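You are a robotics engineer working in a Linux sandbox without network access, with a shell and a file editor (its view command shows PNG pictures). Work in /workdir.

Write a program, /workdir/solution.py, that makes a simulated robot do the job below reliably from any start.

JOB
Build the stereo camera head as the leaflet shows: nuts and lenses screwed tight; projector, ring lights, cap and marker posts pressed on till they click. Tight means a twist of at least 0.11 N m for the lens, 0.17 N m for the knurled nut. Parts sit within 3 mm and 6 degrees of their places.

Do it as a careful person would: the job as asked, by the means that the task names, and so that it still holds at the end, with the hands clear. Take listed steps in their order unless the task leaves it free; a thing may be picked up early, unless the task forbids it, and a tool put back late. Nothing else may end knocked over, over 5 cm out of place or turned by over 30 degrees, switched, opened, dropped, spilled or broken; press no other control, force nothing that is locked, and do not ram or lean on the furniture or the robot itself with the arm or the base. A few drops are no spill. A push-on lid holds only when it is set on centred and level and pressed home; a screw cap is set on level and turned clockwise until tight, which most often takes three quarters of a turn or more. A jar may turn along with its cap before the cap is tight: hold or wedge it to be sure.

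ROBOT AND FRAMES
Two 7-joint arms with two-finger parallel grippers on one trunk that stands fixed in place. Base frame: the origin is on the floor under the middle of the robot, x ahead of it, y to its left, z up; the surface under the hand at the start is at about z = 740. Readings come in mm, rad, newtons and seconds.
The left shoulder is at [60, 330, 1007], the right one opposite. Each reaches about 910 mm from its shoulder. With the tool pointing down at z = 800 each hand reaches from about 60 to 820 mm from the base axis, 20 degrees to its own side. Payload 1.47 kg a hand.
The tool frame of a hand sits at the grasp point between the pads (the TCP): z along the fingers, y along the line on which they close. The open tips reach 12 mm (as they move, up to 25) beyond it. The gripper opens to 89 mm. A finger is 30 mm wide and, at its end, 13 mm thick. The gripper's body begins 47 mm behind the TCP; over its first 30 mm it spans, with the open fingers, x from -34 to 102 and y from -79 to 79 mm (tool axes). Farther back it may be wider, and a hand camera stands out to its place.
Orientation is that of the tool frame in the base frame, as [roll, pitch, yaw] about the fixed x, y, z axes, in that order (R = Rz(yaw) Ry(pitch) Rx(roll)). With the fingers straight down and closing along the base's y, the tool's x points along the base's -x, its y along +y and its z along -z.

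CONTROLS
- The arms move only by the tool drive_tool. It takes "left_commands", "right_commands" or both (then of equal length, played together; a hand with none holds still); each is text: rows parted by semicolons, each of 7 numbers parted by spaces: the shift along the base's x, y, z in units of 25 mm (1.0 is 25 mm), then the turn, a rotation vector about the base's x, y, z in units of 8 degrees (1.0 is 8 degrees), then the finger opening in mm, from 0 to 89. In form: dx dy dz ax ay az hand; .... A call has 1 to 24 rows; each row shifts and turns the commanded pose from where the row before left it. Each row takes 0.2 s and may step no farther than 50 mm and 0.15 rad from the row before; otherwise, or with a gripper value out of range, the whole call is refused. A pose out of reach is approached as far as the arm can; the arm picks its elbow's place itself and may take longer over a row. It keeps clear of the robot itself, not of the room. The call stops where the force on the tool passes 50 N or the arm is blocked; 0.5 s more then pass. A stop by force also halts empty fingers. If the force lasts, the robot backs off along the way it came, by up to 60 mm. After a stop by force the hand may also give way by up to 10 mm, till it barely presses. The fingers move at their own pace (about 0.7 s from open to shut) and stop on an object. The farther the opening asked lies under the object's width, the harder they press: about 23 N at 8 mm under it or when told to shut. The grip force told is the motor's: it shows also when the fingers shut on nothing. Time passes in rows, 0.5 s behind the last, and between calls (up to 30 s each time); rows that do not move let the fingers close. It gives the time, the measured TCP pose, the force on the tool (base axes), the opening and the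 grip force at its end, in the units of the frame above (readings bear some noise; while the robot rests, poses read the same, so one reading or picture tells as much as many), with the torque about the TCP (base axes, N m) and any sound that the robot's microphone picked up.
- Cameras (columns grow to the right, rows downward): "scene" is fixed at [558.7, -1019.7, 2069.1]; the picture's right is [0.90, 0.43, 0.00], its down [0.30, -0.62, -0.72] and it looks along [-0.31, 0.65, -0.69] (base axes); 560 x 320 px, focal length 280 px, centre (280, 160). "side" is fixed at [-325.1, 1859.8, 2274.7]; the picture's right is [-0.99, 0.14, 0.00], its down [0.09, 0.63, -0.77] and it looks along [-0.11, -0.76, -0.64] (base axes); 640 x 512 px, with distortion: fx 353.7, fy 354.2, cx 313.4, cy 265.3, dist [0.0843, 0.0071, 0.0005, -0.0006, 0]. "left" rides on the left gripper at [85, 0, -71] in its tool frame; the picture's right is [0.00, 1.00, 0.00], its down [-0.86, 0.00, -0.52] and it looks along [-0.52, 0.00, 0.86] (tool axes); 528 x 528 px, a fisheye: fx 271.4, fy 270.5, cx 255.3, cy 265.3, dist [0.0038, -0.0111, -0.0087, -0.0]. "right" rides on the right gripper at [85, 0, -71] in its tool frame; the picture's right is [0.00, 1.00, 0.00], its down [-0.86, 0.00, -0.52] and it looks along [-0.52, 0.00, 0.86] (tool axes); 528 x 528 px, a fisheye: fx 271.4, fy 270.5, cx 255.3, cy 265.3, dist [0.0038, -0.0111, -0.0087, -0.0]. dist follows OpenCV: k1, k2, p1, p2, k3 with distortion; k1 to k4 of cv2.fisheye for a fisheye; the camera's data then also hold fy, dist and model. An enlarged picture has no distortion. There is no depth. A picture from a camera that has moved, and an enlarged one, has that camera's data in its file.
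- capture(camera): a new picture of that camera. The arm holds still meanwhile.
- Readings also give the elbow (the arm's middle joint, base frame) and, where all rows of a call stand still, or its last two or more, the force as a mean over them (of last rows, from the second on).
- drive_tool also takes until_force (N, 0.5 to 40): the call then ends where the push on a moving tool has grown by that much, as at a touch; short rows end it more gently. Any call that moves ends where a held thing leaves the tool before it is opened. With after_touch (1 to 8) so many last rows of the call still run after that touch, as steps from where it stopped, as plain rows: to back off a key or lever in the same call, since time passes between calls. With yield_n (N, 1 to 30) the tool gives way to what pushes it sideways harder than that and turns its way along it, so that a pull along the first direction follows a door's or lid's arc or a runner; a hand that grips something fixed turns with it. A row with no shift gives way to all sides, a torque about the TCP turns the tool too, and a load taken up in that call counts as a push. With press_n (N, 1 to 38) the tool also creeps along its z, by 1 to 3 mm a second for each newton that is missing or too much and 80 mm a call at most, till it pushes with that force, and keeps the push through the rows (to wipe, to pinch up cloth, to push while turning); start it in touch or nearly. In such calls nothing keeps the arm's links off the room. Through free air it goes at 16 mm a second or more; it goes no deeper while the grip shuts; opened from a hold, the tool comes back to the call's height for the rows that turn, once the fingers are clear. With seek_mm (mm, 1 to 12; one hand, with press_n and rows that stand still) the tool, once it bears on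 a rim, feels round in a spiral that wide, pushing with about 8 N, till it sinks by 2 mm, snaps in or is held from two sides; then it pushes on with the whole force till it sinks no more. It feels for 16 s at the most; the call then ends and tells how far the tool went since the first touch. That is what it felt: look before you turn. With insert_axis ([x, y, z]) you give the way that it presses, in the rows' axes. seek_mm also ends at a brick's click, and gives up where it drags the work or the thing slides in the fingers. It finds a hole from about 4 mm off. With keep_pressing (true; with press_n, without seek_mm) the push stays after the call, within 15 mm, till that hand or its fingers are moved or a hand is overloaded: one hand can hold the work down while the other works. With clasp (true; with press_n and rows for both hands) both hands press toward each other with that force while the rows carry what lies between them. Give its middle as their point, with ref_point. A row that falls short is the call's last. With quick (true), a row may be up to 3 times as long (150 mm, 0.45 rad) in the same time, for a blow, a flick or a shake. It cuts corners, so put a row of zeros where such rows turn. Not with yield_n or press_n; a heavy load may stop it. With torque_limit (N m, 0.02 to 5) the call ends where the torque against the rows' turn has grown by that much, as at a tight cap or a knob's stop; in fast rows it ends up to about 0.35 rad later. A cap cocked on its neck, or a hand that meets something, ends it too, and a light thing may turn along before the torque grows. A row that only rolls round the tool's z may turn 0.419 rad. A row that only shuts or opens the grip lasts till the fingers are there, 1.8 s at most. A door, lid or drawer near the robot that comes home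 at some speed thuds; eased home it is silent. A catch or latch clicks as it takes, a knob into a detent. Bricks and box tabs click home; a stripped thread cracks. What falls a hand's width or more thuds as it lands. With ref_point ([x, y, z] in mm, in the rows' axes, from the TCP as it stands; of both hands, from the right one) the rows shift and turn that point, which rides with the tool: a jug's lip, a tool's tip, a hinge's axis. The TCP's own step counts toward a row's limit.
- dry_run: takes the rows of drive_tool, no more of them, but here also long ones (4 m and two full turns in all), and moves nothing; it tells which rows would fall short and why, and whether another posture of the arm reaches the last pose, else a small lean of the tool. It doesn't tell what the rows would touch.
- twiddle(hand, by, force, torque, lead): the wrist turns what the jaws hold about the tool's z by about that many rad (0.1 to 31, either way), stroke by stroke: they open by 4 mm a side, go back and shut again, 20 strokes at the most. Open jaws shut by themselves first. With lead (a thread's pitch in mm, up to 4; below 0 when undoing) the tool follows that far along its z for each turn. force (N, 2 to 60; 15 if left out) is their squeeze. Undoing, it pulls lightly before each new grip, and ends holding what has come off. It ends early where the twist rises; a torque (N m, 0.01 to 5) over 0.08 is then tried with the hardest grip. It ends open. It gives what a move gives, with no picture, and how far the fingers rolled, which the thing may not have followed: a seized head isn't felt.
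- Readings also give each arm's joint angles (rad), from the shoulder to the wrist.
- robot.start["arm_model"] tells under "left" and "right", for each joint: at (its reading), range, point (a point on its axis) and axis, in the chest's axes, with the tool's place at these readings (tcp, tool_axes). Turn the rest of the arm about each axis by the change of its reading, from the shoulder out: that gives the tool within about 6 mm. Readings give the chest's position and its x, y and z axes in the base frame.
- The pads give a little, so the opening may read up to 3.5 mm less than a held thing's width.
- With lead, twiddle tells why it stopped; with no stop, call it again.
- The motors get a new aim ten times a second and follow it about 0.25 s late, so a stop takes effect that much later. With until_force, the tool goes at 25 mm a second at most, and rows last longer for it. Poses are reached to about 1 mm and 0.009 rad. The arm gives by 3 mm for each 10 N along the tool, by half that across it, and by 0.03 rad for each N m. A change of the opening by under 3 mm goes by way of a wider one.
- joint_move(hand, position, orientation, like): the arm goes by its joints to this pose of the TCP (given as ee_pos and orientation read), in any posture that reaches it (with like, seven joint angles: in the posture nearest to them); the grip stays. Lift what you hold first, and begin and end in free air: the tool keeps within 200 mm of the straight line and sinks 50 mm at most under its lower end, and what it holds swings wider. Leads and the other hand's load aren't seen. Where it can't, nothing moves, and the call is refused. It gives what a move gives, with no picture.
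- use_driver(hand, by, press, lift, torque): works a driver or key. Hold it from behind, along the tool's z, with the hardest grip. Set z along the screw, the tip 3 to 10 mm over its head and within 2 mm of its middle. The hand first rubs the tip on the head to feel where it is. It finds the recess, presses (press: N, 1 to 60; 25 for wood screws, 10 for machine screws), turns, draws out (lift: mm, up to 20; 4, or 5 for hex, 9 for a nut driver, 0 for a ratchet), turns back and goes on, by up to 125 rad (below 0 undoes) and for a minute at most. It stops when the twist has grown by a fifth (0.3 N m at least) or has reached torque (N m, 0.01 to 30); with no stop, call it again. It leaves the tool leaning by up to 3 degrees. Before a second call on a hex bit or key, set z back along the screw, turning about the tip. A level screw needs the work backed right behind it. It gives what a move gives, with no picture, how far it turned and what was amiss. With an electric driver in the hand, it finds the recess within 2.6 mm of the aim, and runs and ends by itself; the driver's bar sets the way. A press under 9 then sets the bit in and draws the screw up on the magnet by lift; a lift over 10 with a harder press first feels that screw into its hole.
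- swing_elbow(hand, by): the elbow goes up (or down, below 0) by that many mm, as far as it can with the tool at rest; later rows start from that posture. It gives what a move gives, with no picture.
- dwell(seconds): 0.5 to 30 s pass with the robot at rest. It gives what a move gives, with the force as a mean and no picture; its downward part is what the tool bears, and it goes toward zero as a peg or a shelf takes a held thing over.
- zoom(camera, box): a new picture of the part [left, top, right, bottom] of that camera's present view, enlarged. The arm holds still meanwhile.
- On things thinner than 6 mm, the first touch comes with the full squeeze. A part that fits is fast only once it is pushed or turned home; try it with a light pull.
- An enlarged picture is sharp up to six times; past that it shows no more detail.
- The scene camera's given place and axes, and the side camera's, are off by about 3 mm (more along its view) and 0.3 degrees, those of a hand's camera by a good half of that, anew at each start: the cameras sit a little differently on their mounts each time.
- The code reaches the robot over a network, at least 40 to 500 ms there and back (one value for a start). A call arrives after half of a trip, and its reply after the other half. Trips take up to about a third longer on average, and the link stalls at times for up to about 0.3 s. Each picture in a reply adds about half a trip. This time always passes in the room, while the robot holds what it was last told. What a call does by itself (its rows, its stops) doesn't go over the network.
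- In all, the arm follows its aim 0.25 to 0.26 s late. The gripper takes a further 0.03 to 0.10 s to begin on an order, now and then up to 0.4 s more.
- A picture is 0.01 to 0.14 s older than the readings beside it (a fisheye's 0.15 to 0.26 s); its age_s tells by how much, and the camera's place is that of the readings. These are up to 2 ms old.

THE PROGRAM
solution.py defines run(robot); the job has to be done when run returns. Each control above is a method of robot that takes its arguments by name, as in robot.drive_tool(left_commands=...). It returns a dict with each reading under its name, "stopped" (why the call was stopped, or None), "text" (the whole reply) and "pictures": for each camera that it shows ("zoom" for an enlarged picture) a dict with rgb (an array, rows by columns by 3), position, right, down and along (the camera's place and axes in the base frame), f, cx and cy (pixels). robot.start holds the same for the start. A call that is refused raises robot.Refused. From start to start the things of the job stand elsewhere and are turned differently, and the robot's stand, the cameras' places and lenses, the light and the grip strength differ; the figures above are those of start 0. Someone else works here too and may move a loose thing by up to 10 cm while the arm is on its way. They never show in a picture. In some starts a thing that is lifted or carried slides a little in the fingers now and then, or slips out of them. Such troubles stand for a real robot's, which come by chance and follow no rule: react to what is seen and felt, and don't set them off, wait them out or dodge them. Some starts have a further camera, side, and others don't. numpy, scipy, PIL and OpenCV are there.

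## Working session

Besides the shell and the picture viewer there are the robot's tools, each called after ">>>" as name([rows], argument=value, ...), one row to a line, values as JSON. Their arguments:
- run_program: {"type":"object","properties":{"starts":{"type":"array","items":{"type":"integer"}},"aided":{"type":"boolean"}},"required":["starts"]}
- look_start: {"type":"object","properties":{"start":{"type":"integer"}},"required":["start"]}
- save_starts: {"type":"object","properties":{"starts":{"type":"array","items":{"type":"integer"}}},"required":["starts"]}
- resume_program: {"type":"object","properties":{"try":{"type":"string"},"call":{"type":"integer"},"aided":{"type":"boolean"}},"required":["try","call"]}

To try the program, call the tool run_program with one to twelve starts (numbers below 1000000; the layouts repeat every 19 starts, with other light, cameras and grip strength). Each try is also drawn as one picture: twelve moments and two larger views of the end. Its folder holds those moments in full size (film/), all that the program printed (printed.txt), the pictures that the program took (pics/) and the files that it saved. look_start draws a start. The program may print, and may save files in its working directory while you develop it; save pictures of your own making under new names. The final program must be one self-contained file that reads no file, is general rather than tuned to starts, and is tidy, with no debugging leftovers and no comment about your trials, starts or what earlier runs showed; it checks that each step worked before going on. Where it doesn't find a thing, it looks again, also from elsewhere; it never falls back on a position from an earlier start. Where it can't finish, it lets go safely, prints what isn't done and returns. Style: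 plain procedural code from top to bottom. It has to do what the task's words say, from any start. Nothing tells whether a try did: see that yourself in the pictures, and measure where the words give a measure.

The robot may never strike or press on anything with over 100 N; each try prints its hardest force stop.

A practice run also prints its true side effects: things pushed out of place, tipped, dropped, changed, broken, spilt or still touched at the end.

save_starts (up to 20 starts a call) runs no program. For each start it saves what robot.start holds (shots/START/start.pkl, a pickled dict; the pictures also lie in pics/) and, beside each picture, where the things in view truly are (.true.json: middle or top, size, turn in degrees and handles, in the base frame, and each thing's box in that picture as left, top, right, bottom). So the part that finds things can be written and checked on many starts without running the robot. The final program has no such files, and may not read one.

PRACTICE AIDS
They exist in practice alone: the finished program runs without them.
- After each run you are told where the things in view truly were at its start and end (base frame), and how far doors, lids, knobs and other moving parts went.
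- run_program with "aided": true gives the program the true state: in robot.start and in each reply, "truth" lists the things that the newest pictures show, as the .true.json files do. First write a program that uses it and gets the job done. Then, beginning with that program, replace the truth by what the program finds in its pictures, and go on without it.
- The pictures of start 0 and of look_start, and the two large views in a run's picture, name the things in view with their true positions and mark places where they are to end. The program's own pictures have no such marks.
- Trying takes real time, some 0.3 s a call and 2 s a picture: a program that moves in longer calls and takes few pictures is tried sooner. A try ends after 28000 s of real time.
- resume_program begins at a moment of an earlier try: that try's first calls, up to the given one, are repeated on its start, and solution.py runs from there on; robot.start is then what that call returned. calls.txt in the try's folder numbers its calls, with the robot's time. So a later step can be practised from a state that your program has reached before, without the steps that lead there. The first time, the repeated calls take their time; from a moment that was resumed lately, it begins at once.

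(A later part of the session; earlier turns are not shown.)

View /workdir/v/a.png

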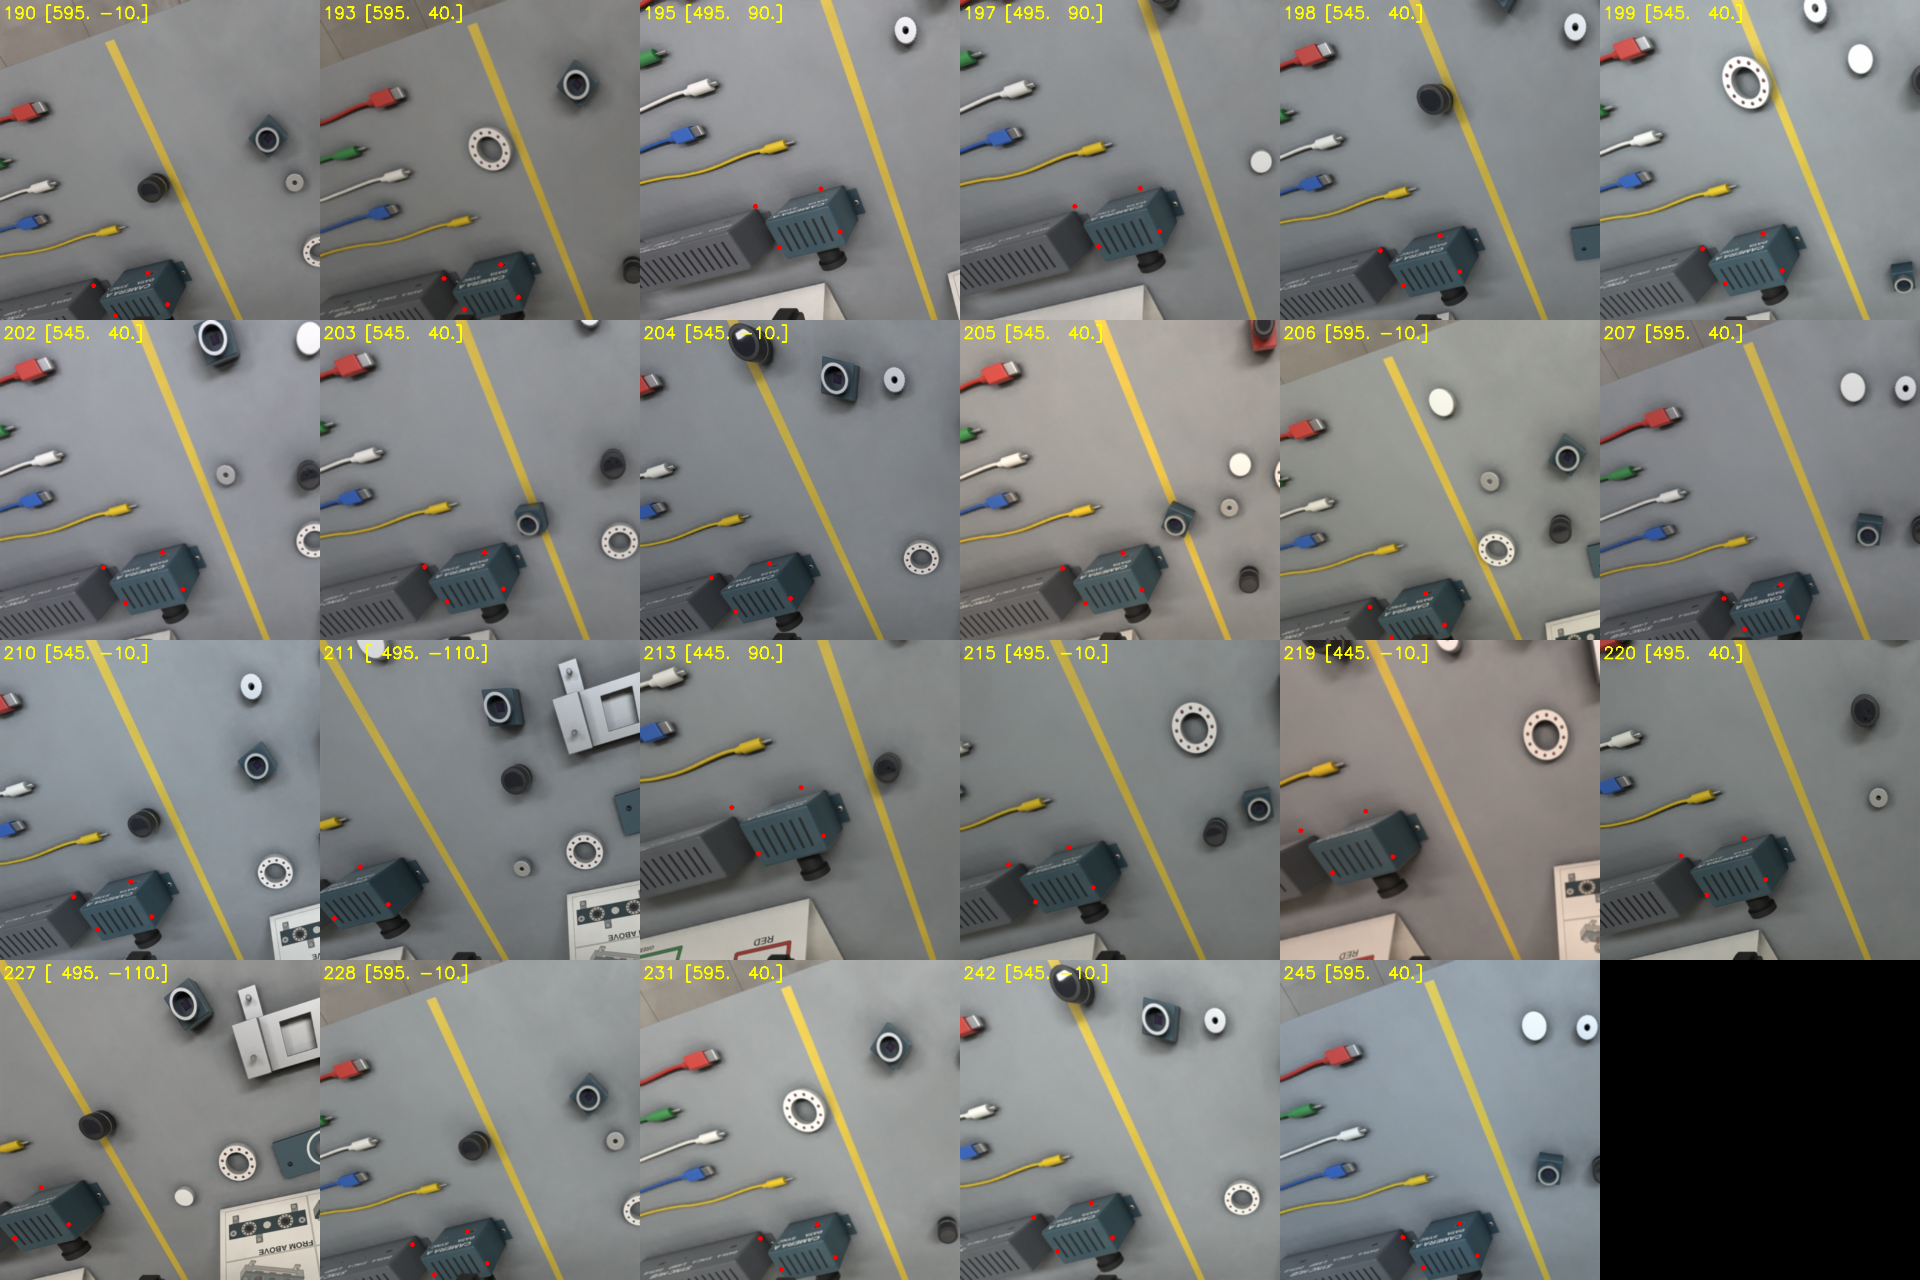

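```bash
cd /workdir; wc -l src/*.py; cat build.sh; cat src/a_head.py
```

```text
  547 src/a_head.py
 1156 src/b_head.py
 1703 total
#!/bin/sh
cd /workdir
if [ "$1" = final ]; then cat src/a_head.py src/b_head.py > solution.py; else cat src/a_head.py src/b_head.py dev/diag.py > solution.py; fi
python3 -c "import ast;ast.parse(open('/workdir/solution.py').read())" && wc -l solution.py
"""Builds the stereo camera head with a two-armed robot.

The hand cameras find the parts by matching edge models of them. Every part is then
looked at closely, gripped, measured in the fingers, set on its place by touch, and
checked. Lengths are in mm, forces in N, angles in degrees unless said otherwise.
"""
from functools import lru_cache
from itertools import product
from types import SimpleNamespace as Record

import cv2
import numpy as np
from scipy.spatial.transform import Rotation

SIDE = {"left": 1, "right": -1}
UP = np.array([0.0, 0.0, 1.0])
WORK_AREA = (210, 900, -560, 560)
FINE, COARSE = 1.25, 2.5
# The heights over the table at which a fallen part is looked for.
FEET = (0, 10, 22, 34, 46, 58, 70, 82)
MAP_CORNER, MAP_CELL, MAP_SIZE = (60, -760), 2.0, (470, 760)
# Room for the hand, from ample to tight: gap to other things, gap to the gripped part, cost.
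MARGINS = ((8, 8, 0), (4, 6, 6), (2, 3.5, 20))
# The joint angles, in rad, of a parked arm with its elbow up.
EASY_POSTURE = [0, -0.5, 0, 2.4, 0, 1.25, -2.0]
TONES = ("white", "dark", "red", "teal", "light")

# What is known of the robot and of the table.
state = Record(robot=None, reading={}, clicked=False, table=740.0, hands={}, worker="left",
               body=None, built=[], things=[], fixtures=[], doubt=0.0)


class Trouble(Exception):
    """A step did not work out."""


# ------------------------------------------------------------------ poses

def turn(axis, degrees):
    return Rotation.from_euler(axis, degrees, degrees=True).as_matrix()


def pose(position, rotation=np.eye(3)):
    matrix = np.eye(4)
    matrix[:3, :3], matrix[:3, 3] = rotation, position
    return matrix


def apply(matrix, points):
    return np.asarray(points, float) @ matrix[:3, :3].T + matrix[:3, 3]


def shifted(matrix, shift):
    return pose(matrix[:3, 3] + shift, matrix[:3, :3])


def raised(matrix, height):
    return shifted(matrix, UP * height)


def heading(matrix):
    return np.degrees(np.arctan2(matrix[1, 0], matrix[0, 0]))


def tilt(matrix):
    return np.degrees(np.arccos(np.clip(matrix[2, 2], -1, 1)))


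def turn_between(first, second):
    """The rotation vector, in rad, that leads from one pose's attitude to the other's."""
    return Rotation.from_matrix(second[:3, :3] @ first[:3, :3].T).as_rotvec()


def apart(first, second):
    """The distance between two poses, seen from above."""
    return np.linalg.norm(first[:2, 3] - second[:2, 3])


def fingers_down(yaw, lean=0.0):
    """A tool attitude. At yaw 0 the camera is on the robot's side; a positive lean raises it."""
    return turn("z", yaw) @ turn("y", lean) @ np.diag([-1.0, 1.0, -1.0])


# ------------------------------------------------------------------ shapes
# A shape holds edges (point, direction), solids that hide what is behind them
# (boxes, upright rods, balls), and spots of known colour.

SHAPE_COLUMNS = {"edges": 6, "boxes": 6, "rods": 5, "balls": 4, "spots": 4}


def shape(*pieces, **rows):
    return {key: np.vstack([np.reshape(piece.get(key, []), (-1, width)) for piece in (*pieces, rows)])
            for key, width in SHAPE_COLUMNS.items()}


def moved(piece, x, y, z):
    shift = {"edges": [x, y, z, 0, 0, 0], "boxes": [x, y, z] * 2, "rods": [x, y, 0, z, z],
             "balls": [x, y, z, 0], "spots": [x, y, z, 0]}
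    return {key: piece[key] + shift[key] for key in SHAPE_COLUMNS}


def line(start, end):
    start, span = np.array(start, float), np.subtract(end, start)
    length = np.linalg.norm(span)
    count = int(np.sqrt(length) * 1.6) + 1
    steps = (np.arange(count)[:, None] + 0.75) / (count + 0.5)
    return shape(edges=np.c_[start + steps * span, np.tile(span / length, (count, 1))])


def frame(x0, x1, y0, y1, z):
    corners = [(x0, y0, z), (x1, y0, z), (x1, y1, z), (x0, y1, z)]
    return shape(*(line(corners[i - 1], corners[i]) for i in range(4)))


def round_trip(count):
    angles = (np.arange(count) + 0.5) * 2 * np.pi / count
    return np.cos(angles), np.sin(angles)


def circle(radius, z):
    cos, sin = round_trip(int(np.sqrt(radius) * 9))
    return shape(edges=np.c_[radius * cos, radius * sin, z + 0 * cos, -sin, cos, 0 * cos])


def block(x0, x1, y0, y1, z0, z1):
    return shape(frame(x0, x1, y0, y1, z1), boxes=[x0, y0, z0, x1, y1, z1])


def cube(half_x, half_y, height, tone):
    """A block with all its edges, which are slightly rounded, and with colour on its sides and bottom."""
    x, y, z = half_x - 0.25, half_y - 0.25, height / 2
    uprights = [line((i * x, j * y, 0), (i * x, j * y, height)) for i in (-1, 1) for j in (-1, 1)]
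    faces = [(i * x, j * y, z + k * z) for i, j, k in product((-1, -0.6, 0.6, 1), repeat=3)
             if k < 1 and np.isclose(abs(i * j * k), 0.36)]
    return shape(block(-x, x, -y, y, 0.25, height - 0.25), frame(-x, x, -y, y, 0.25), *uprights, dabs(tone, *faces))


def rod(radius, z0, z1, bevel=0.0):
    return shape(circle(radius, z0), circle(radius - bevel, z1), rods=[0, 0, radius, z0, z1])


def paint(tone, radius, z, count=8):
    cos, sin = round_trip(count)
    return shape(spots=np.c_[radius * cos, radius * sin, z + 0 * cos, TONES.index(tone) + 0 * cos])


def dabs(tone, *points):
    return shape(spots=[(*point, TONES.index(tone)) for point in points])


EYES = [(0, -64), (0, 64)]
STUDS = [(8, -120.3), (8, 120.3)]
PEGS = [(50, -30), (-50, -110), (-50, 100)]

STUD = shape(rod(3, 0.3, 14.8), circle(1.8, 16))
PEG = shape(circle(2.2, 10.5), frame(-11, 11, -10.5, 10.5, 0), rods=[0, 0, 3, 0, 9])
BODY = shape(
    shape(*(line((x, -106, 22), (x, 106, 22)) for x in (-29, 29)), boxes=[-29, -106, 0, 29, 106, 22]),
    block(-29, 29, -134.9, -105.6, 0, 38), block(-29, 29, 105.6, 134.9, 0, 38),
    frame(-18.8, 18.8, -13.8, 13.8, 22),
    *(frame(-18.8, 18.8, y - 18.8, y + 18.8, 22) for _, y in EYES),
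    *(moved(STUD, x, y, 38) for x, y in STUDS),
    *(block(*sorted((np.sign(x) * 29, np.sign(x) * 60.8)), y - 10.6, y + 10.6, 0, 8) for x, y in PEGS),
    *(moved(shape(circle(2.2, 10.5), rods=[0, 0, 3, 0, 9]), x, y, 8) for x, y in PEGS),
    dabs("light", *((x, y, 38) for x in (-20, 20) for y in (-120, 120))))
STUD_HOLES = shape(*(moved(circle(3.65, 8), x, y, 0) for x, y in STUDS))
PLATE = shape(
    block(-29, 29, -135, 135, 0, 8), circle(11.9, 8),
    *(moved(shape(circle(15.3, 8), circle(22.9, 8), circle(26.6, 8), paint("teal", 19, 8, 4),
                  paint("light", 24.8, 8, 4)), x, y, 0) for x, y in EYES),
    STUD_HOLES, dabs("teal", *product((-20, 20), (-120, -25, 25, 120), (0, 8))))
MODULE = shape(cube(18, 18, 30, "teal"), rod(14.55, 30, 42.1), circle(11.5, 42.1), paint("light", 13, 42, 4),
               paint("teal", 21, 30, 4))
PROJECTOR = shape(cube(18, 12.8, 30, "red"), rod(11, 30, 50.3, 1.2), circle(7, 50.3), paint("dark", 6, 50, 4),
                  paint("dark", 11, 42), dabs("red", *((x, y, 30) for x in (-15, 15) for y in (-9, 0, 9))))
NUT = shape(rod(12.4, 4.2, 17, 0.15), circle(3.5, 17), rod(7.5, 0, 4), circle(3.2, 0),
            paint("light", 8, 17), paint("light", 10, 4.2))
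LENS = shape(rod(16.05, 5.2, 38.8, 0.3), circle(16.05, 20), circle(11.85, 39.3), rod(11, 0, 5),
             paint("dark", 14, 39), paint("dark", 6, 39, 4), paint("dark", 6, 0, 4), paint("dark", 13.5, 5.2),
             paint("dark", 16, 10), paint("dark", 16, 33))
RING = shape(rod(27, 0.2, 14), circle(17.1, 14), circle(17.1, 0.2),
             *(paint("white", radius, z) for radius in (18.7, 25.5) for z in (0.2, 14)))
LAMPS = paint("red", 22, 14, 60)
CAP = shape(rod(14.5, 0.4, 12.6, 0.1), circle(11.2, 0.4), paint("white", 11, 12.6), paint("white", 1.5, 12.6, 4),
            paint("white", 12.8, 0.4))
POST = shape(rod(6.95, -0.2, 58), paint("dark", 7, 25), paint("dark", 7, 45), balls=[0, 0, 71.8, 9.5])
RACK = shape(boxes=[-18, -26, -8, 18, 26, 0], rods=[0, 0, 3, 0, 10])
LEAFLET = shape(line((0, -210, 0), (0, 210, 0)), *(line((0, y, 0), (30, y, 60)) for y in (-210, 210)),
                dabs("white", *((3, y, 6) for y in range(-200, 201, 20))),
                boxes=[(z / 2 + 2, -208, 0, 300, 208, z) for z in range(10, 271, 20)])


def kind(form, size, symmetry, hold=None, seat=0.0, rim=0.0, base=None, pitch=0.0, torque=0.0, clicks=False):
    """size: half widths and height; symmetry: the turn after which it looks the same, 0 if round;
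    hold: the height at which it is gripped and how far the fingertips reach past that;
    seat and rim: the height of its foot over the table when it is home and when it first
    meets its base; base: what it goes onto, and at which height that stands."""
    return Record(shape=form, size=size, symmetry=symmetry, hold=hold, seat=seat, rim=rim, base=base,
                  pitch=pitch, torque=torque, clicks=clicks)


KINDS = {
    "face plate": kind(PLATE, (29, 135, 8), 360, (5, 3.8), 38, 58),
    "ring light": kind(RING, (27, 27, 14), 0, (9, 5.5), 47, 84.5, (LENS, 45.5), clicks=True),
    "camera module": kind(MODULE, (18, 18, 42), 90, (25, 7.5), 8, 22),
    "projector": kind(PROJECTOR, (18, 13, 50), 180, (25, 7.5), 8, 22, clicks=True),
    "lens": kind(LENS, (16, 16, 39), 0, (25, 10), 45.5, 50, (MODULE, 8), pitch=0.75, torque=0.17),
    "marker post": kind(POST, (9.5, 9.5, 81), 0, (71.8, 13), 8, 18.5, (PEG, 8), clicks=True),
    "cap": kind(CAP, (14.5, 14.5, 12.6), 0, (8, 5.5), 48.5, 58, (PROJECTOR, 8), clicks=True),
    "nut": kind(NUT, (12.4, 12.4, 17), 0, (11, 6.3), 46, 54, (STUD, 38), pitch=1.0, torque=0.25),
}

# The leaflet's steps: each part with its place on the body.
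STEPS = [("projector", (0, 0)), *(("camera module", eye) for eye in EYES), ("face plate", (0, 0)),
         *(("nut", stud) for stud in STUDS), *(("lens", eye) for eye in EYES), ("cap", (0, 0)),
         *(("ring light", eye) for eye in EYES), *(("marker post", peg) for peg in PEGS)]


def is_long(spec):
    return spec.size[1] > 100


def tip_reach(gap):
    """How far the fingertips stand beyond the TCP at this opening."""
    return np.sqrt(56.3 ** 2 - ((gap - 17) / 2) ** 2) - 31.1


def hand_boxes(gap):
    """The fingers, their links, the housing, its side levers, its plug, the camera and the wrist."""
    inner, tip = gap / 2, tip_reach(gap)
    return np.array([[-15, inner, tip - 44, 15, inner + 13, tip], [-15, -inner - 13, tip - 44, 15, -inner, tip],
                     [-16, inner, -50, 16, inner + 33, tip - 42], [-16, -inner - 33, -50, 16, -inner, tip - 42],
                     [-31, -52, -180, 31, 52, -46], [-11, -87, -95, 11, 87, -46],
                     [-58, -20, -135, -30, 20, -84], [35, -22, -135, 111, 22, -65], [-45, -45, -290, 45, 45, -140]])


def outline(form, eye):
    """A shape's edges together with the rims of its rods and balls as seen from the eye."""
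    parts = [form["edges"]]
    for x, y, radius, z0, z1 in form["rods"]:
        away = eye[:2] - (x, y)
        spread = np.arccos(min(radius / (np.linalg.norm(away) + 1e-9), 1))
        for angle in np.arctan2(away[1], away[0]) + np.array([-spread, spread]):
            at = (x + radius * np.cos(angle), y + radius * np.sin(angle))
            parts.append(line((*at, z0), (*at, z1))["edges"])
    for *centre, radius in form["balls"]:
        view = eye - centre
        distance = np.linalg.norm(view)
        axes = np.linalg.svd(view[None])[2][[1, 2, 0]]
        rim = circle(radius * np.sqrt(1 - (radius / distance) ** 2), 0)["edges"]
        parts.append(np.c_[rim[:, :3] @ axes + centre + view * (radius / distance) ** 2, rim[:, 3:] @ axes])
    return np.vstack(parts)


def hidden(form, points, eye, margin):
    """Which points the shape's solids, grown by the margin, hide from the eye."""
    ray = eye - points
    ray[np.abs(ray) < 1e-6] = 1e-6
    result = np.zeros(len(points), bool)
    for box in form["boxes"]:
        low, high = (box[:3] - margin - points) / ray, (box[3:] + margin - points) / ray
        enter, leave = np.minimum(low, high).max(1), np.maximum(low, high).min(1)
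        result |= (enter < leave) & (leave > 0) & (enter < 1)
    for x, y, radius, z0, z1 in form["rods"]:
        offset = points[:, :2] - (x, y)
        a, b = (ray[:, :2] ** 2).sum(1), (offset * ray[:, :2]).sum(1)
        root = np.sqrt(np.maximum(b * b - a * ((offset ** 2).sum(1) - (radius + margin) ** 2), 0))
        low, high = (z0 - margin - points[:, 2]) / ray[:, 2], (z1 + margin - points[:, 2]) / ray[:, 2]
        enter = np.maximum((-b - root) / a, np.minimum(low, high))
        leave = np.minimum((-b + root) / a, np.maximum(low, high))
        result |= (enter < leave) & (leave > 0) & (enter < 1)
    for *centre, radius in form["balls"]:
        along = np.clip(((centre - points) * ray).sum(1) / (ray ** 2).sum(1), 0, 1)
        result |= np.linalg.norm(points + along[:, None] * ray - centre, axis=1) < radius + margin
    return result


# ------------------------------------------------------------------ reading pictures

def camera_pose(picture):
    left, _, right = np.linalg.svd(np.array([picture["right"], picture["down"], picture["along"]], float).T)
    return pose(picture["position"], left @ right)


def make_view(hand, picture, blockers):
    """A pinhole picture with its camera; blockers are (shape, pose) pairs that stand in the way."""
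    image = cv2.GaussianBlur(picture["rgb"].astype(np.float32), (0, 0), 0.8)
    pixels = image[::6, ::6].reshape(-1, 3) + 1
    level = pixels.mean(1)
    usual = np.percentile(level, 65)
    plain = (np.ptp(pixels, axis=1) < 0.16 * level) & (level > 0.6 * usual) & (level < 1.4 * usual)
    return Record(hand=hand, image=image, blockers=blockers, mount=camera_pose(picture),
                  grey=np.median(pixels[plain] if plain.sum() > 100 else pixels, axis=0),
                  focal=picture["f"], centre=np.array([picture["cx"], picture["cy"]]))


def screened(view, *blockers):
    return Record(**{**vars(view), "blockers": [*view.blockers, *blockers]})


def camera_of(view):
    return view.mount @ state.hands[view.hand].camera_error


def project(view, points):
    local = apply(np.linalg.inv(camera_of(view)), points)
    return local[..., :2] / np.maximum(local[..., 2:], 1.0) * view.focal + view.centre


def in_picture(view, pixels):
    return ((pixels > 3) & (pixels < np.array(view.image.shape[1::-1]) - 4)).all(-1)


def sample(image, pixels):
    return cv2.remap(image, pixels.astype(np.float32), None, cv2.INTER_LINEAR, borderMode=cv2.BORDER_REPLICATE)


def tones(view, colours):
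    """How well colours fit each of TONES, from 0 to 1, judged against the table's grey."""
    red, green, blue = np.moveaxis(colours / view.grey + 0.02, -1, 0)
    level = (red + green + blue) / 3
    warm, cool = (red - green) / (red + green), (blue - red) / (blue + red)
    neutral = (0.14 - np.abs(cool)) / 0.06
    return np.clip([np.minimum((level - 1.0) / 0.2, neutral), (0.8 - level) / 0.2, (warm - 0.1) / 0.15,
                    np.minimum((cool - 0.04) / 0.06, (1.1 - level) / 0.2),
                    np.minimum((level - 0.6) / 0.2, neutral)], 0, 1)


def in_sight(view, form, place, points):
    """Which points, given in the frame of the shape at this place, the picture shows."""
    eye, world = camera_of(view)[:3, 3], apply(place, points)
    seen = in_picture(view, project(view, world)) & ~hidden(form, points, apply(np.linalg.inv(place), eye), -0.45)
    for blocker, blocker_place in view.blockers:
        back = np.linalg.inv(blocker_place)
        seen &= ~hidden(blocker, apply(back, world), apply(back, eye), 1.0)
    return seen


def edge_misfits(view, form, place, reach):
    """Looks for the shape's edges up to reach mm from where they should be. Gives the edge
    points, the direction in which each is measured, its misfit in mm and its clarity."""
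    eye = camera_of(view)[:3, 3]
    edges = outline(form, apply(np.linalg.inv(place), eye))
    edges = edges[in_sight(view, form, place, edges[:, :3])]
    points, along = apply(place, edges[:, :3]), edges[:, 3:] @ place[:3, :3].T
    if len(points) < 6:
        return np.zeros((0, 3)), np.zeros((0, 3)), np.zeros(0), np.zeros(0)
    across = np.cross(along, points - eye)
    across /= np.linalg.norm(across, axis=1, keepdims=True) + 1e-9
    pixels = project(view, points)
    tangent = project(view, points + 0.01 * along) - pixels
    tangent /= np.linalg.norm(tangent, axis=1, keepdims=True) + 1e-12
    normal = tangent[:, ::-1] * (1, -1)
    scale = ((project(view, points + 0.01 * across) - pixels) * normal).sum(1) / 0.01
    span = np.maximum(reach * np.abs(scale), 1.5)[:, None]
    steps = np.arange(-span.max() - 1.5, span.max() + 1.5, 0.5)
    track = pixels[:, None] + steps[:, None] * normal[:, None]
    profile = np.mean([sample(view.image, track + k * tangent[:, None]) for k in (-2, -1, 0, 1, 2)], axis=0)
    slope = np.sqrt(((profile[:, 2:] - profile[:, :-2]) ** 2).mean(2)) * 130 / view.grey.mean()
    before, peak, after, steps = slope[:, :-2], slope[:, 1:-1], slope[:, 2:], steps[2:-2]
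    merit = np.sqrt(np.minimum(peak, 25)) * np.exp(-(steps / span) ** 2)
    merit *= (peak >= before) & (peak > after) & (np.abs(steps) <= span)
    best = np.arange(len(points)), merit.argmax(1)
    bend = np.minimum(before[best] - 2 * peak[best] + after[best], -1e-6)
    offset = steps[best[1]] + 0.25 * np.clip((before[best] - after[best]) / bend, -2, 2)
    clarity = np.clip((peak[best] - 1.5) / 4, 0, 1) * (merit[best] > 0)
    return points, across, offset / scale, clarity


def twist_rows(points, across, place):
    """How a small shift (mm) and turn (rad) of a frame, in its own axes, moves edges across."""
    return np.c_[across @ place[:3, :3], np.cross(points - place[:3, 3], across) @ place[:3, :3]]


def twisted(place, twist):
    return place @ pose(twist[:3], Rotation.from_rotvec(twist[3:]).as_matrix())


def twist_to(place, other):
    step = np.linalg.inv(place) @ other
    return np.r_[step[:3, 3], Rotation.from_matrix(step[:3, :3]).as_rotvec()]


def solve_robustly(rows, misfits, clarity, reach, drift, leeway):
    """The step that best removes the misfits while the total drift stays within its leeway."""
    step, stiffness = np.zeros(len(drift)), (0.5 / leeway) ** 2
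    for _ in range(8):
        weights = clarity / (1 + ((misfits - rows @ step) / (0.25 * reach + 0.05)) ** 2)
        step = np.linalg.solve(rows.T @ (rows * weights[:, None]) + np.diag(stiffness),
                               rows.T @ (weights * misfits) - stiffness * drift)
    return step


def leeway_of(x, y, z, roll, pitch, yaw):
    return np.maximum(np.r_[x, y, z, np.radians([roll, pitch, yaw])], 1e-5)


def narrowing(reach):
    return [reach * 0.62 ** k for k in range(12) if reach * 0.62 ** k > 0.7] + [0.7]


def fit(form, start, views, leeway, reach, axes=np.eye(3), pivot=(0, 0, 0)):
    """Moves the shape till its edges lie on those in the pictures. The leeway tells how freely
    it may shift along the axes, and turn about them at the pivot."""
    handle = first = pose(apply(start, pivot), axes)
    to_shape = np.linalg.inv(handle) @ start
    for width in narrowing(reach):
        found = [edge_misfits(view, form, handle @ to_shape, width) for view in views]
        points, across, misfits, clarity = (np.concatenate(column) for column in zip(*found))
        rows = twist_rows(points, across, handle)
        handle = twisted(handle, solve_robustly(rows, misfits, clarity, width, twist_to(first, handle), leeway))
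    return handle @ to_shape


def best_fit(form, starts, view, leeway, reach, enough=0.7, **options):
    """Fits from one start after another till the likeness is enough. Gives the best pose and its likeness."""
    best = None, -1.0
    for start in starts:
        place = fit(form, start, [view], leeway, reach, **options)
        best = max(best, (place, likeness(form, place, [view])), key=lambda pair: pair[1])
        if best[1] > enough:
            break
    return best


def nudged(place, step):
    """A pose, and the poses a step aside from it."""
    return [shifted(place, (x, y, 0)) for x, y in product((0, -step, step), repeat=2)]


def fit_cameras(views, start):
    """Finds the body's pose together with the way each hand camera really sits on its mount.
    The arm's reading for each picture may be a little off as well."""
    sources, columns = [*SIDE, *range(len(views))], []
    for number, view in enumerate(views):
        seen, score = best_fit(BODY, nudged(start, 5), view, leeway_of(10, 10, 10, 1, 1, 2), 6.0)
        points, across, misfits, clarity = edge_misfits(view, BODY, seen, 0.7)
        body_rows, own = twist_rows(points, across, start), -twist_rows(points, across, camera_of(view))
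        rows = np.hstack([body_rows, *(own * (source in (view.hand, number)) for source in sources)])
        weights = (score > 0.6) * clarity / (1 + (misfits / 0.25) ** 2)
        columns.append((rows, misfits + body_rows @ twist_to(start, seen), weights))
    leeway = np.r_[leeway_of(10, 10, 0.1, 0.03, 0.03, 5), np.tile(leeway_of(1.7, 1.7, 2.5, 0.17, 0.17, 0.17), 2),
                   np.tile(leeway_of(0.4, 0.4, 0.4, 0.12, 0.12, 0.12), len(views))]
    twists = solve_robustly(*map(np.concatenate, zip(*columns)), np.inf, 0 * leeway, leeway).reshape(-1, 6)
    for arm, twist in zip(state.hands.values(), twists[1:]):
        arm.camera_error = twisted(arm.camera_error, twist)
    return twisted(start, twists[0])


def likeness(form, place, views):
    """The share of the shape's edges that the pictures show just where they should be."""
    found, looked_for = 0.0, 10.0
    for view in views:
        _, _, misfits, clarity = edge_misfits(view, form, place, 0.7)
        pixel = np.linalg.norm(place[:3, 3] - view.mount[:3, 3]) / view.focal
        found += (clarity / (1 + (misfits / max(0.4, 0.9 * pixel)) ** 4)).sum()
        looked_for += len(misfits)
    return found / looked_for


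def share_hidden(form, place, rows):
    """For edges or spots of a shape, the share of the directions above it from which they don't show."""
    eyes = [place[:3, 3] + (150 * cos, 150 * sin, 400) for cos, sin in zip(*round_trip(5))]
    return np.mean([hidden(form, rows[:, :3], eye, -0.45) for eye in apply(np.linalg.inv(place), eyes)], axis=0)


def telling_spots(form, place):
    """The spots that face the light from above, the dark ones on the flanks, and the light tops of balls."""
    tops = [np.add(centre, radius * place[2, :3]) for *centre, radius in form["balls"]]
    spots = shape(form, dabs("light", *tops))["spots"]
    return spots[share_hidden(form, place, spots) < np.where(spots[:, 3] == TONES.index("dark"), 0.5, 0.3)]


def colour_match(form, place, views):
    """The share of right spots for that colour of the shape which fits the pictures worst."""
    marks, lit = {}, telling_spots(form, place)
    for view in views:
        spots = lit[in_sight(view, form, place, lit[:, :3])]
        if len(spots):
            fits = tones(view, sample(view.image, project(view, apply(place, spots[:, :3]))[None])[0])
            for tone, row in zip(spots[:, 3].astype(int), fits.T):
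                marks.setdefault(tone, []).append(row[tone])
    return min((np.mean(row) for row in marks.values()), default=0.6)


def grid_of(area, cell):
    return np.dstack(np.meshgrid(np.arange(*area[:2], cell), np.arange(*area[2:], cell), indexing="ij"))


def plan_maps(views, area, cell, z):
    """Edge directions and tones on a level plane, averaged over the pictures that show it."""
    grid = np.insert(grid_of(area, cell), 2, z, axis=2)
    count = np.zeros(grid.shape[:2], np.float32)
    total = np.zeros((2 + len(TONES), *count.shape), np.float32)
    for view in views:
        rows, columns = np.nonzero(in_picture(view, project(view, grid[::8, ::8])))
        if len(rows) == 0:
            continue
        window = tuple(slice(max(8 * line.min() - 8, 0), 8 * line.max() + 8) for line in (rows, columns))
        pixels = project(view, grid[window])
        inside = in_picture(view, pixels)
        blur = 0.4 * cell * view.focal / (camera_of(view)[2, 3] - z)
        top = sample(cv2.GaussianBlur(view.image, (0, 0), blur), pixels)
        gx, gy = (cv2.Sobel(top / view.grey, cv2.CV_32F, j, i, scale=1 / 8) for i, j in ((1, 0), (0, 1)))
        xx, yy, xy = (np.einsum("ijk,ijk->ij", a, b) / 3 for a, b in ((gx, gx), (gy, gy), (gx, gy)))
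        layers = np.concatenate([np.array([xx - yy, 2 * xy]) / (xx + yy + 0.025 ** 2), tones(view, top)])
        total[(slice(None), *window)] += inside * layers
        count[window] += inside
    return total / np.maximum(count, 1)


def layers_at(search, cell, border, point):
    """The plan maps of a search at the height of a point, shifted by the point's x and y."""
    z = 1.6 * cell * round(point[2] / (1.6 * cell))
    if (cell, border, z) not in search.maps:
        wide = np.add(search.area, np.array([-1, 1, -1, 1]) * border * cell)
        search.maps[cell, border, z] = plan_maps(search.views, wide, cell, state.table + z)
    i, j = np.rint(point[:2] / cell).astype(int) + border
    return search.maps[cell, border, z][:, i:i - 2 * border, j:j - 2 * border]


def candidates(spec, search, rest, count, weights=1.0):
    """The likeliest poses of a thing in the area of a search, each after its rough score;
    rest is the pose in which it would lie at the origin."""
    cell, border = (COARSE, int(spec.size[1] / COARSE) + 16) if is_long(spec) else (search.cell, 36)
    edges = outline(spec.shape, apply(np.linalg.inv(rest), (0.1, 0.1, 400)))
    edges = edges[(np.abs(edges[:, 3:] @ rest[2, :3]) < 0.5) & (share_hidden(spec.shape, rest, edges) < 0.3)]
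    edges, spots = edges[::len(edges) // 100 + 1], telling_spots(spec.shape, rest)
    whole = 180 if spec.shape is PLATE else max(spec.symmetry, 1) if abs(rest[2, 2]) > 0.999 else 360
    best = best_yaw = 0
    for yaw in np.arange(0, whole, 3 if is_long(spec) else 6 * cell):
        place, score = pose((0, 0, 0), turn("z", yaw)) @ rest, 0
        for point, along in zip(apply(place, edges[:, :3]), edges[:, 3:] @ place[:3, :3].T):
            layers, (u, v) = layers_at(search, cell, border, point), along[:2].astype(np.float32)
            score = score + (v * v - u * u) * layers[0] - 2 * u * v * layers[1]
        score = np.maximum(score / len(edges), 0)
        for tone in set(spots[:, 3].astype(int)):
            chosen = apply(place, spots[spots[:, 3] == tone, :3])
            score *= 0.15 + 0.85 * sum(layers_at(search, cell, border, at)[2 + tone] for at in chosen) / len(chosen)
        best, best_yaw = np.maximum(best, score), np.where(score > best, yaw, best_yaw)
    result, near, grid, best = [], int(spec.size[0] / cell), grid_of(search.area, cell), best * weights
    for _ in range(count):
        i, j = np.unravel_index(best.argmax(), best.shape)
        if best[i, j] > 0.05:
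            result.append((best[i, j], pose((*grid[i, j], state.table), turn("z", best_yaw[i, j])) @ rest))
        best[max(i - near, 0):i + near, max(j - near, 0):j + near] = 0
    return result
```

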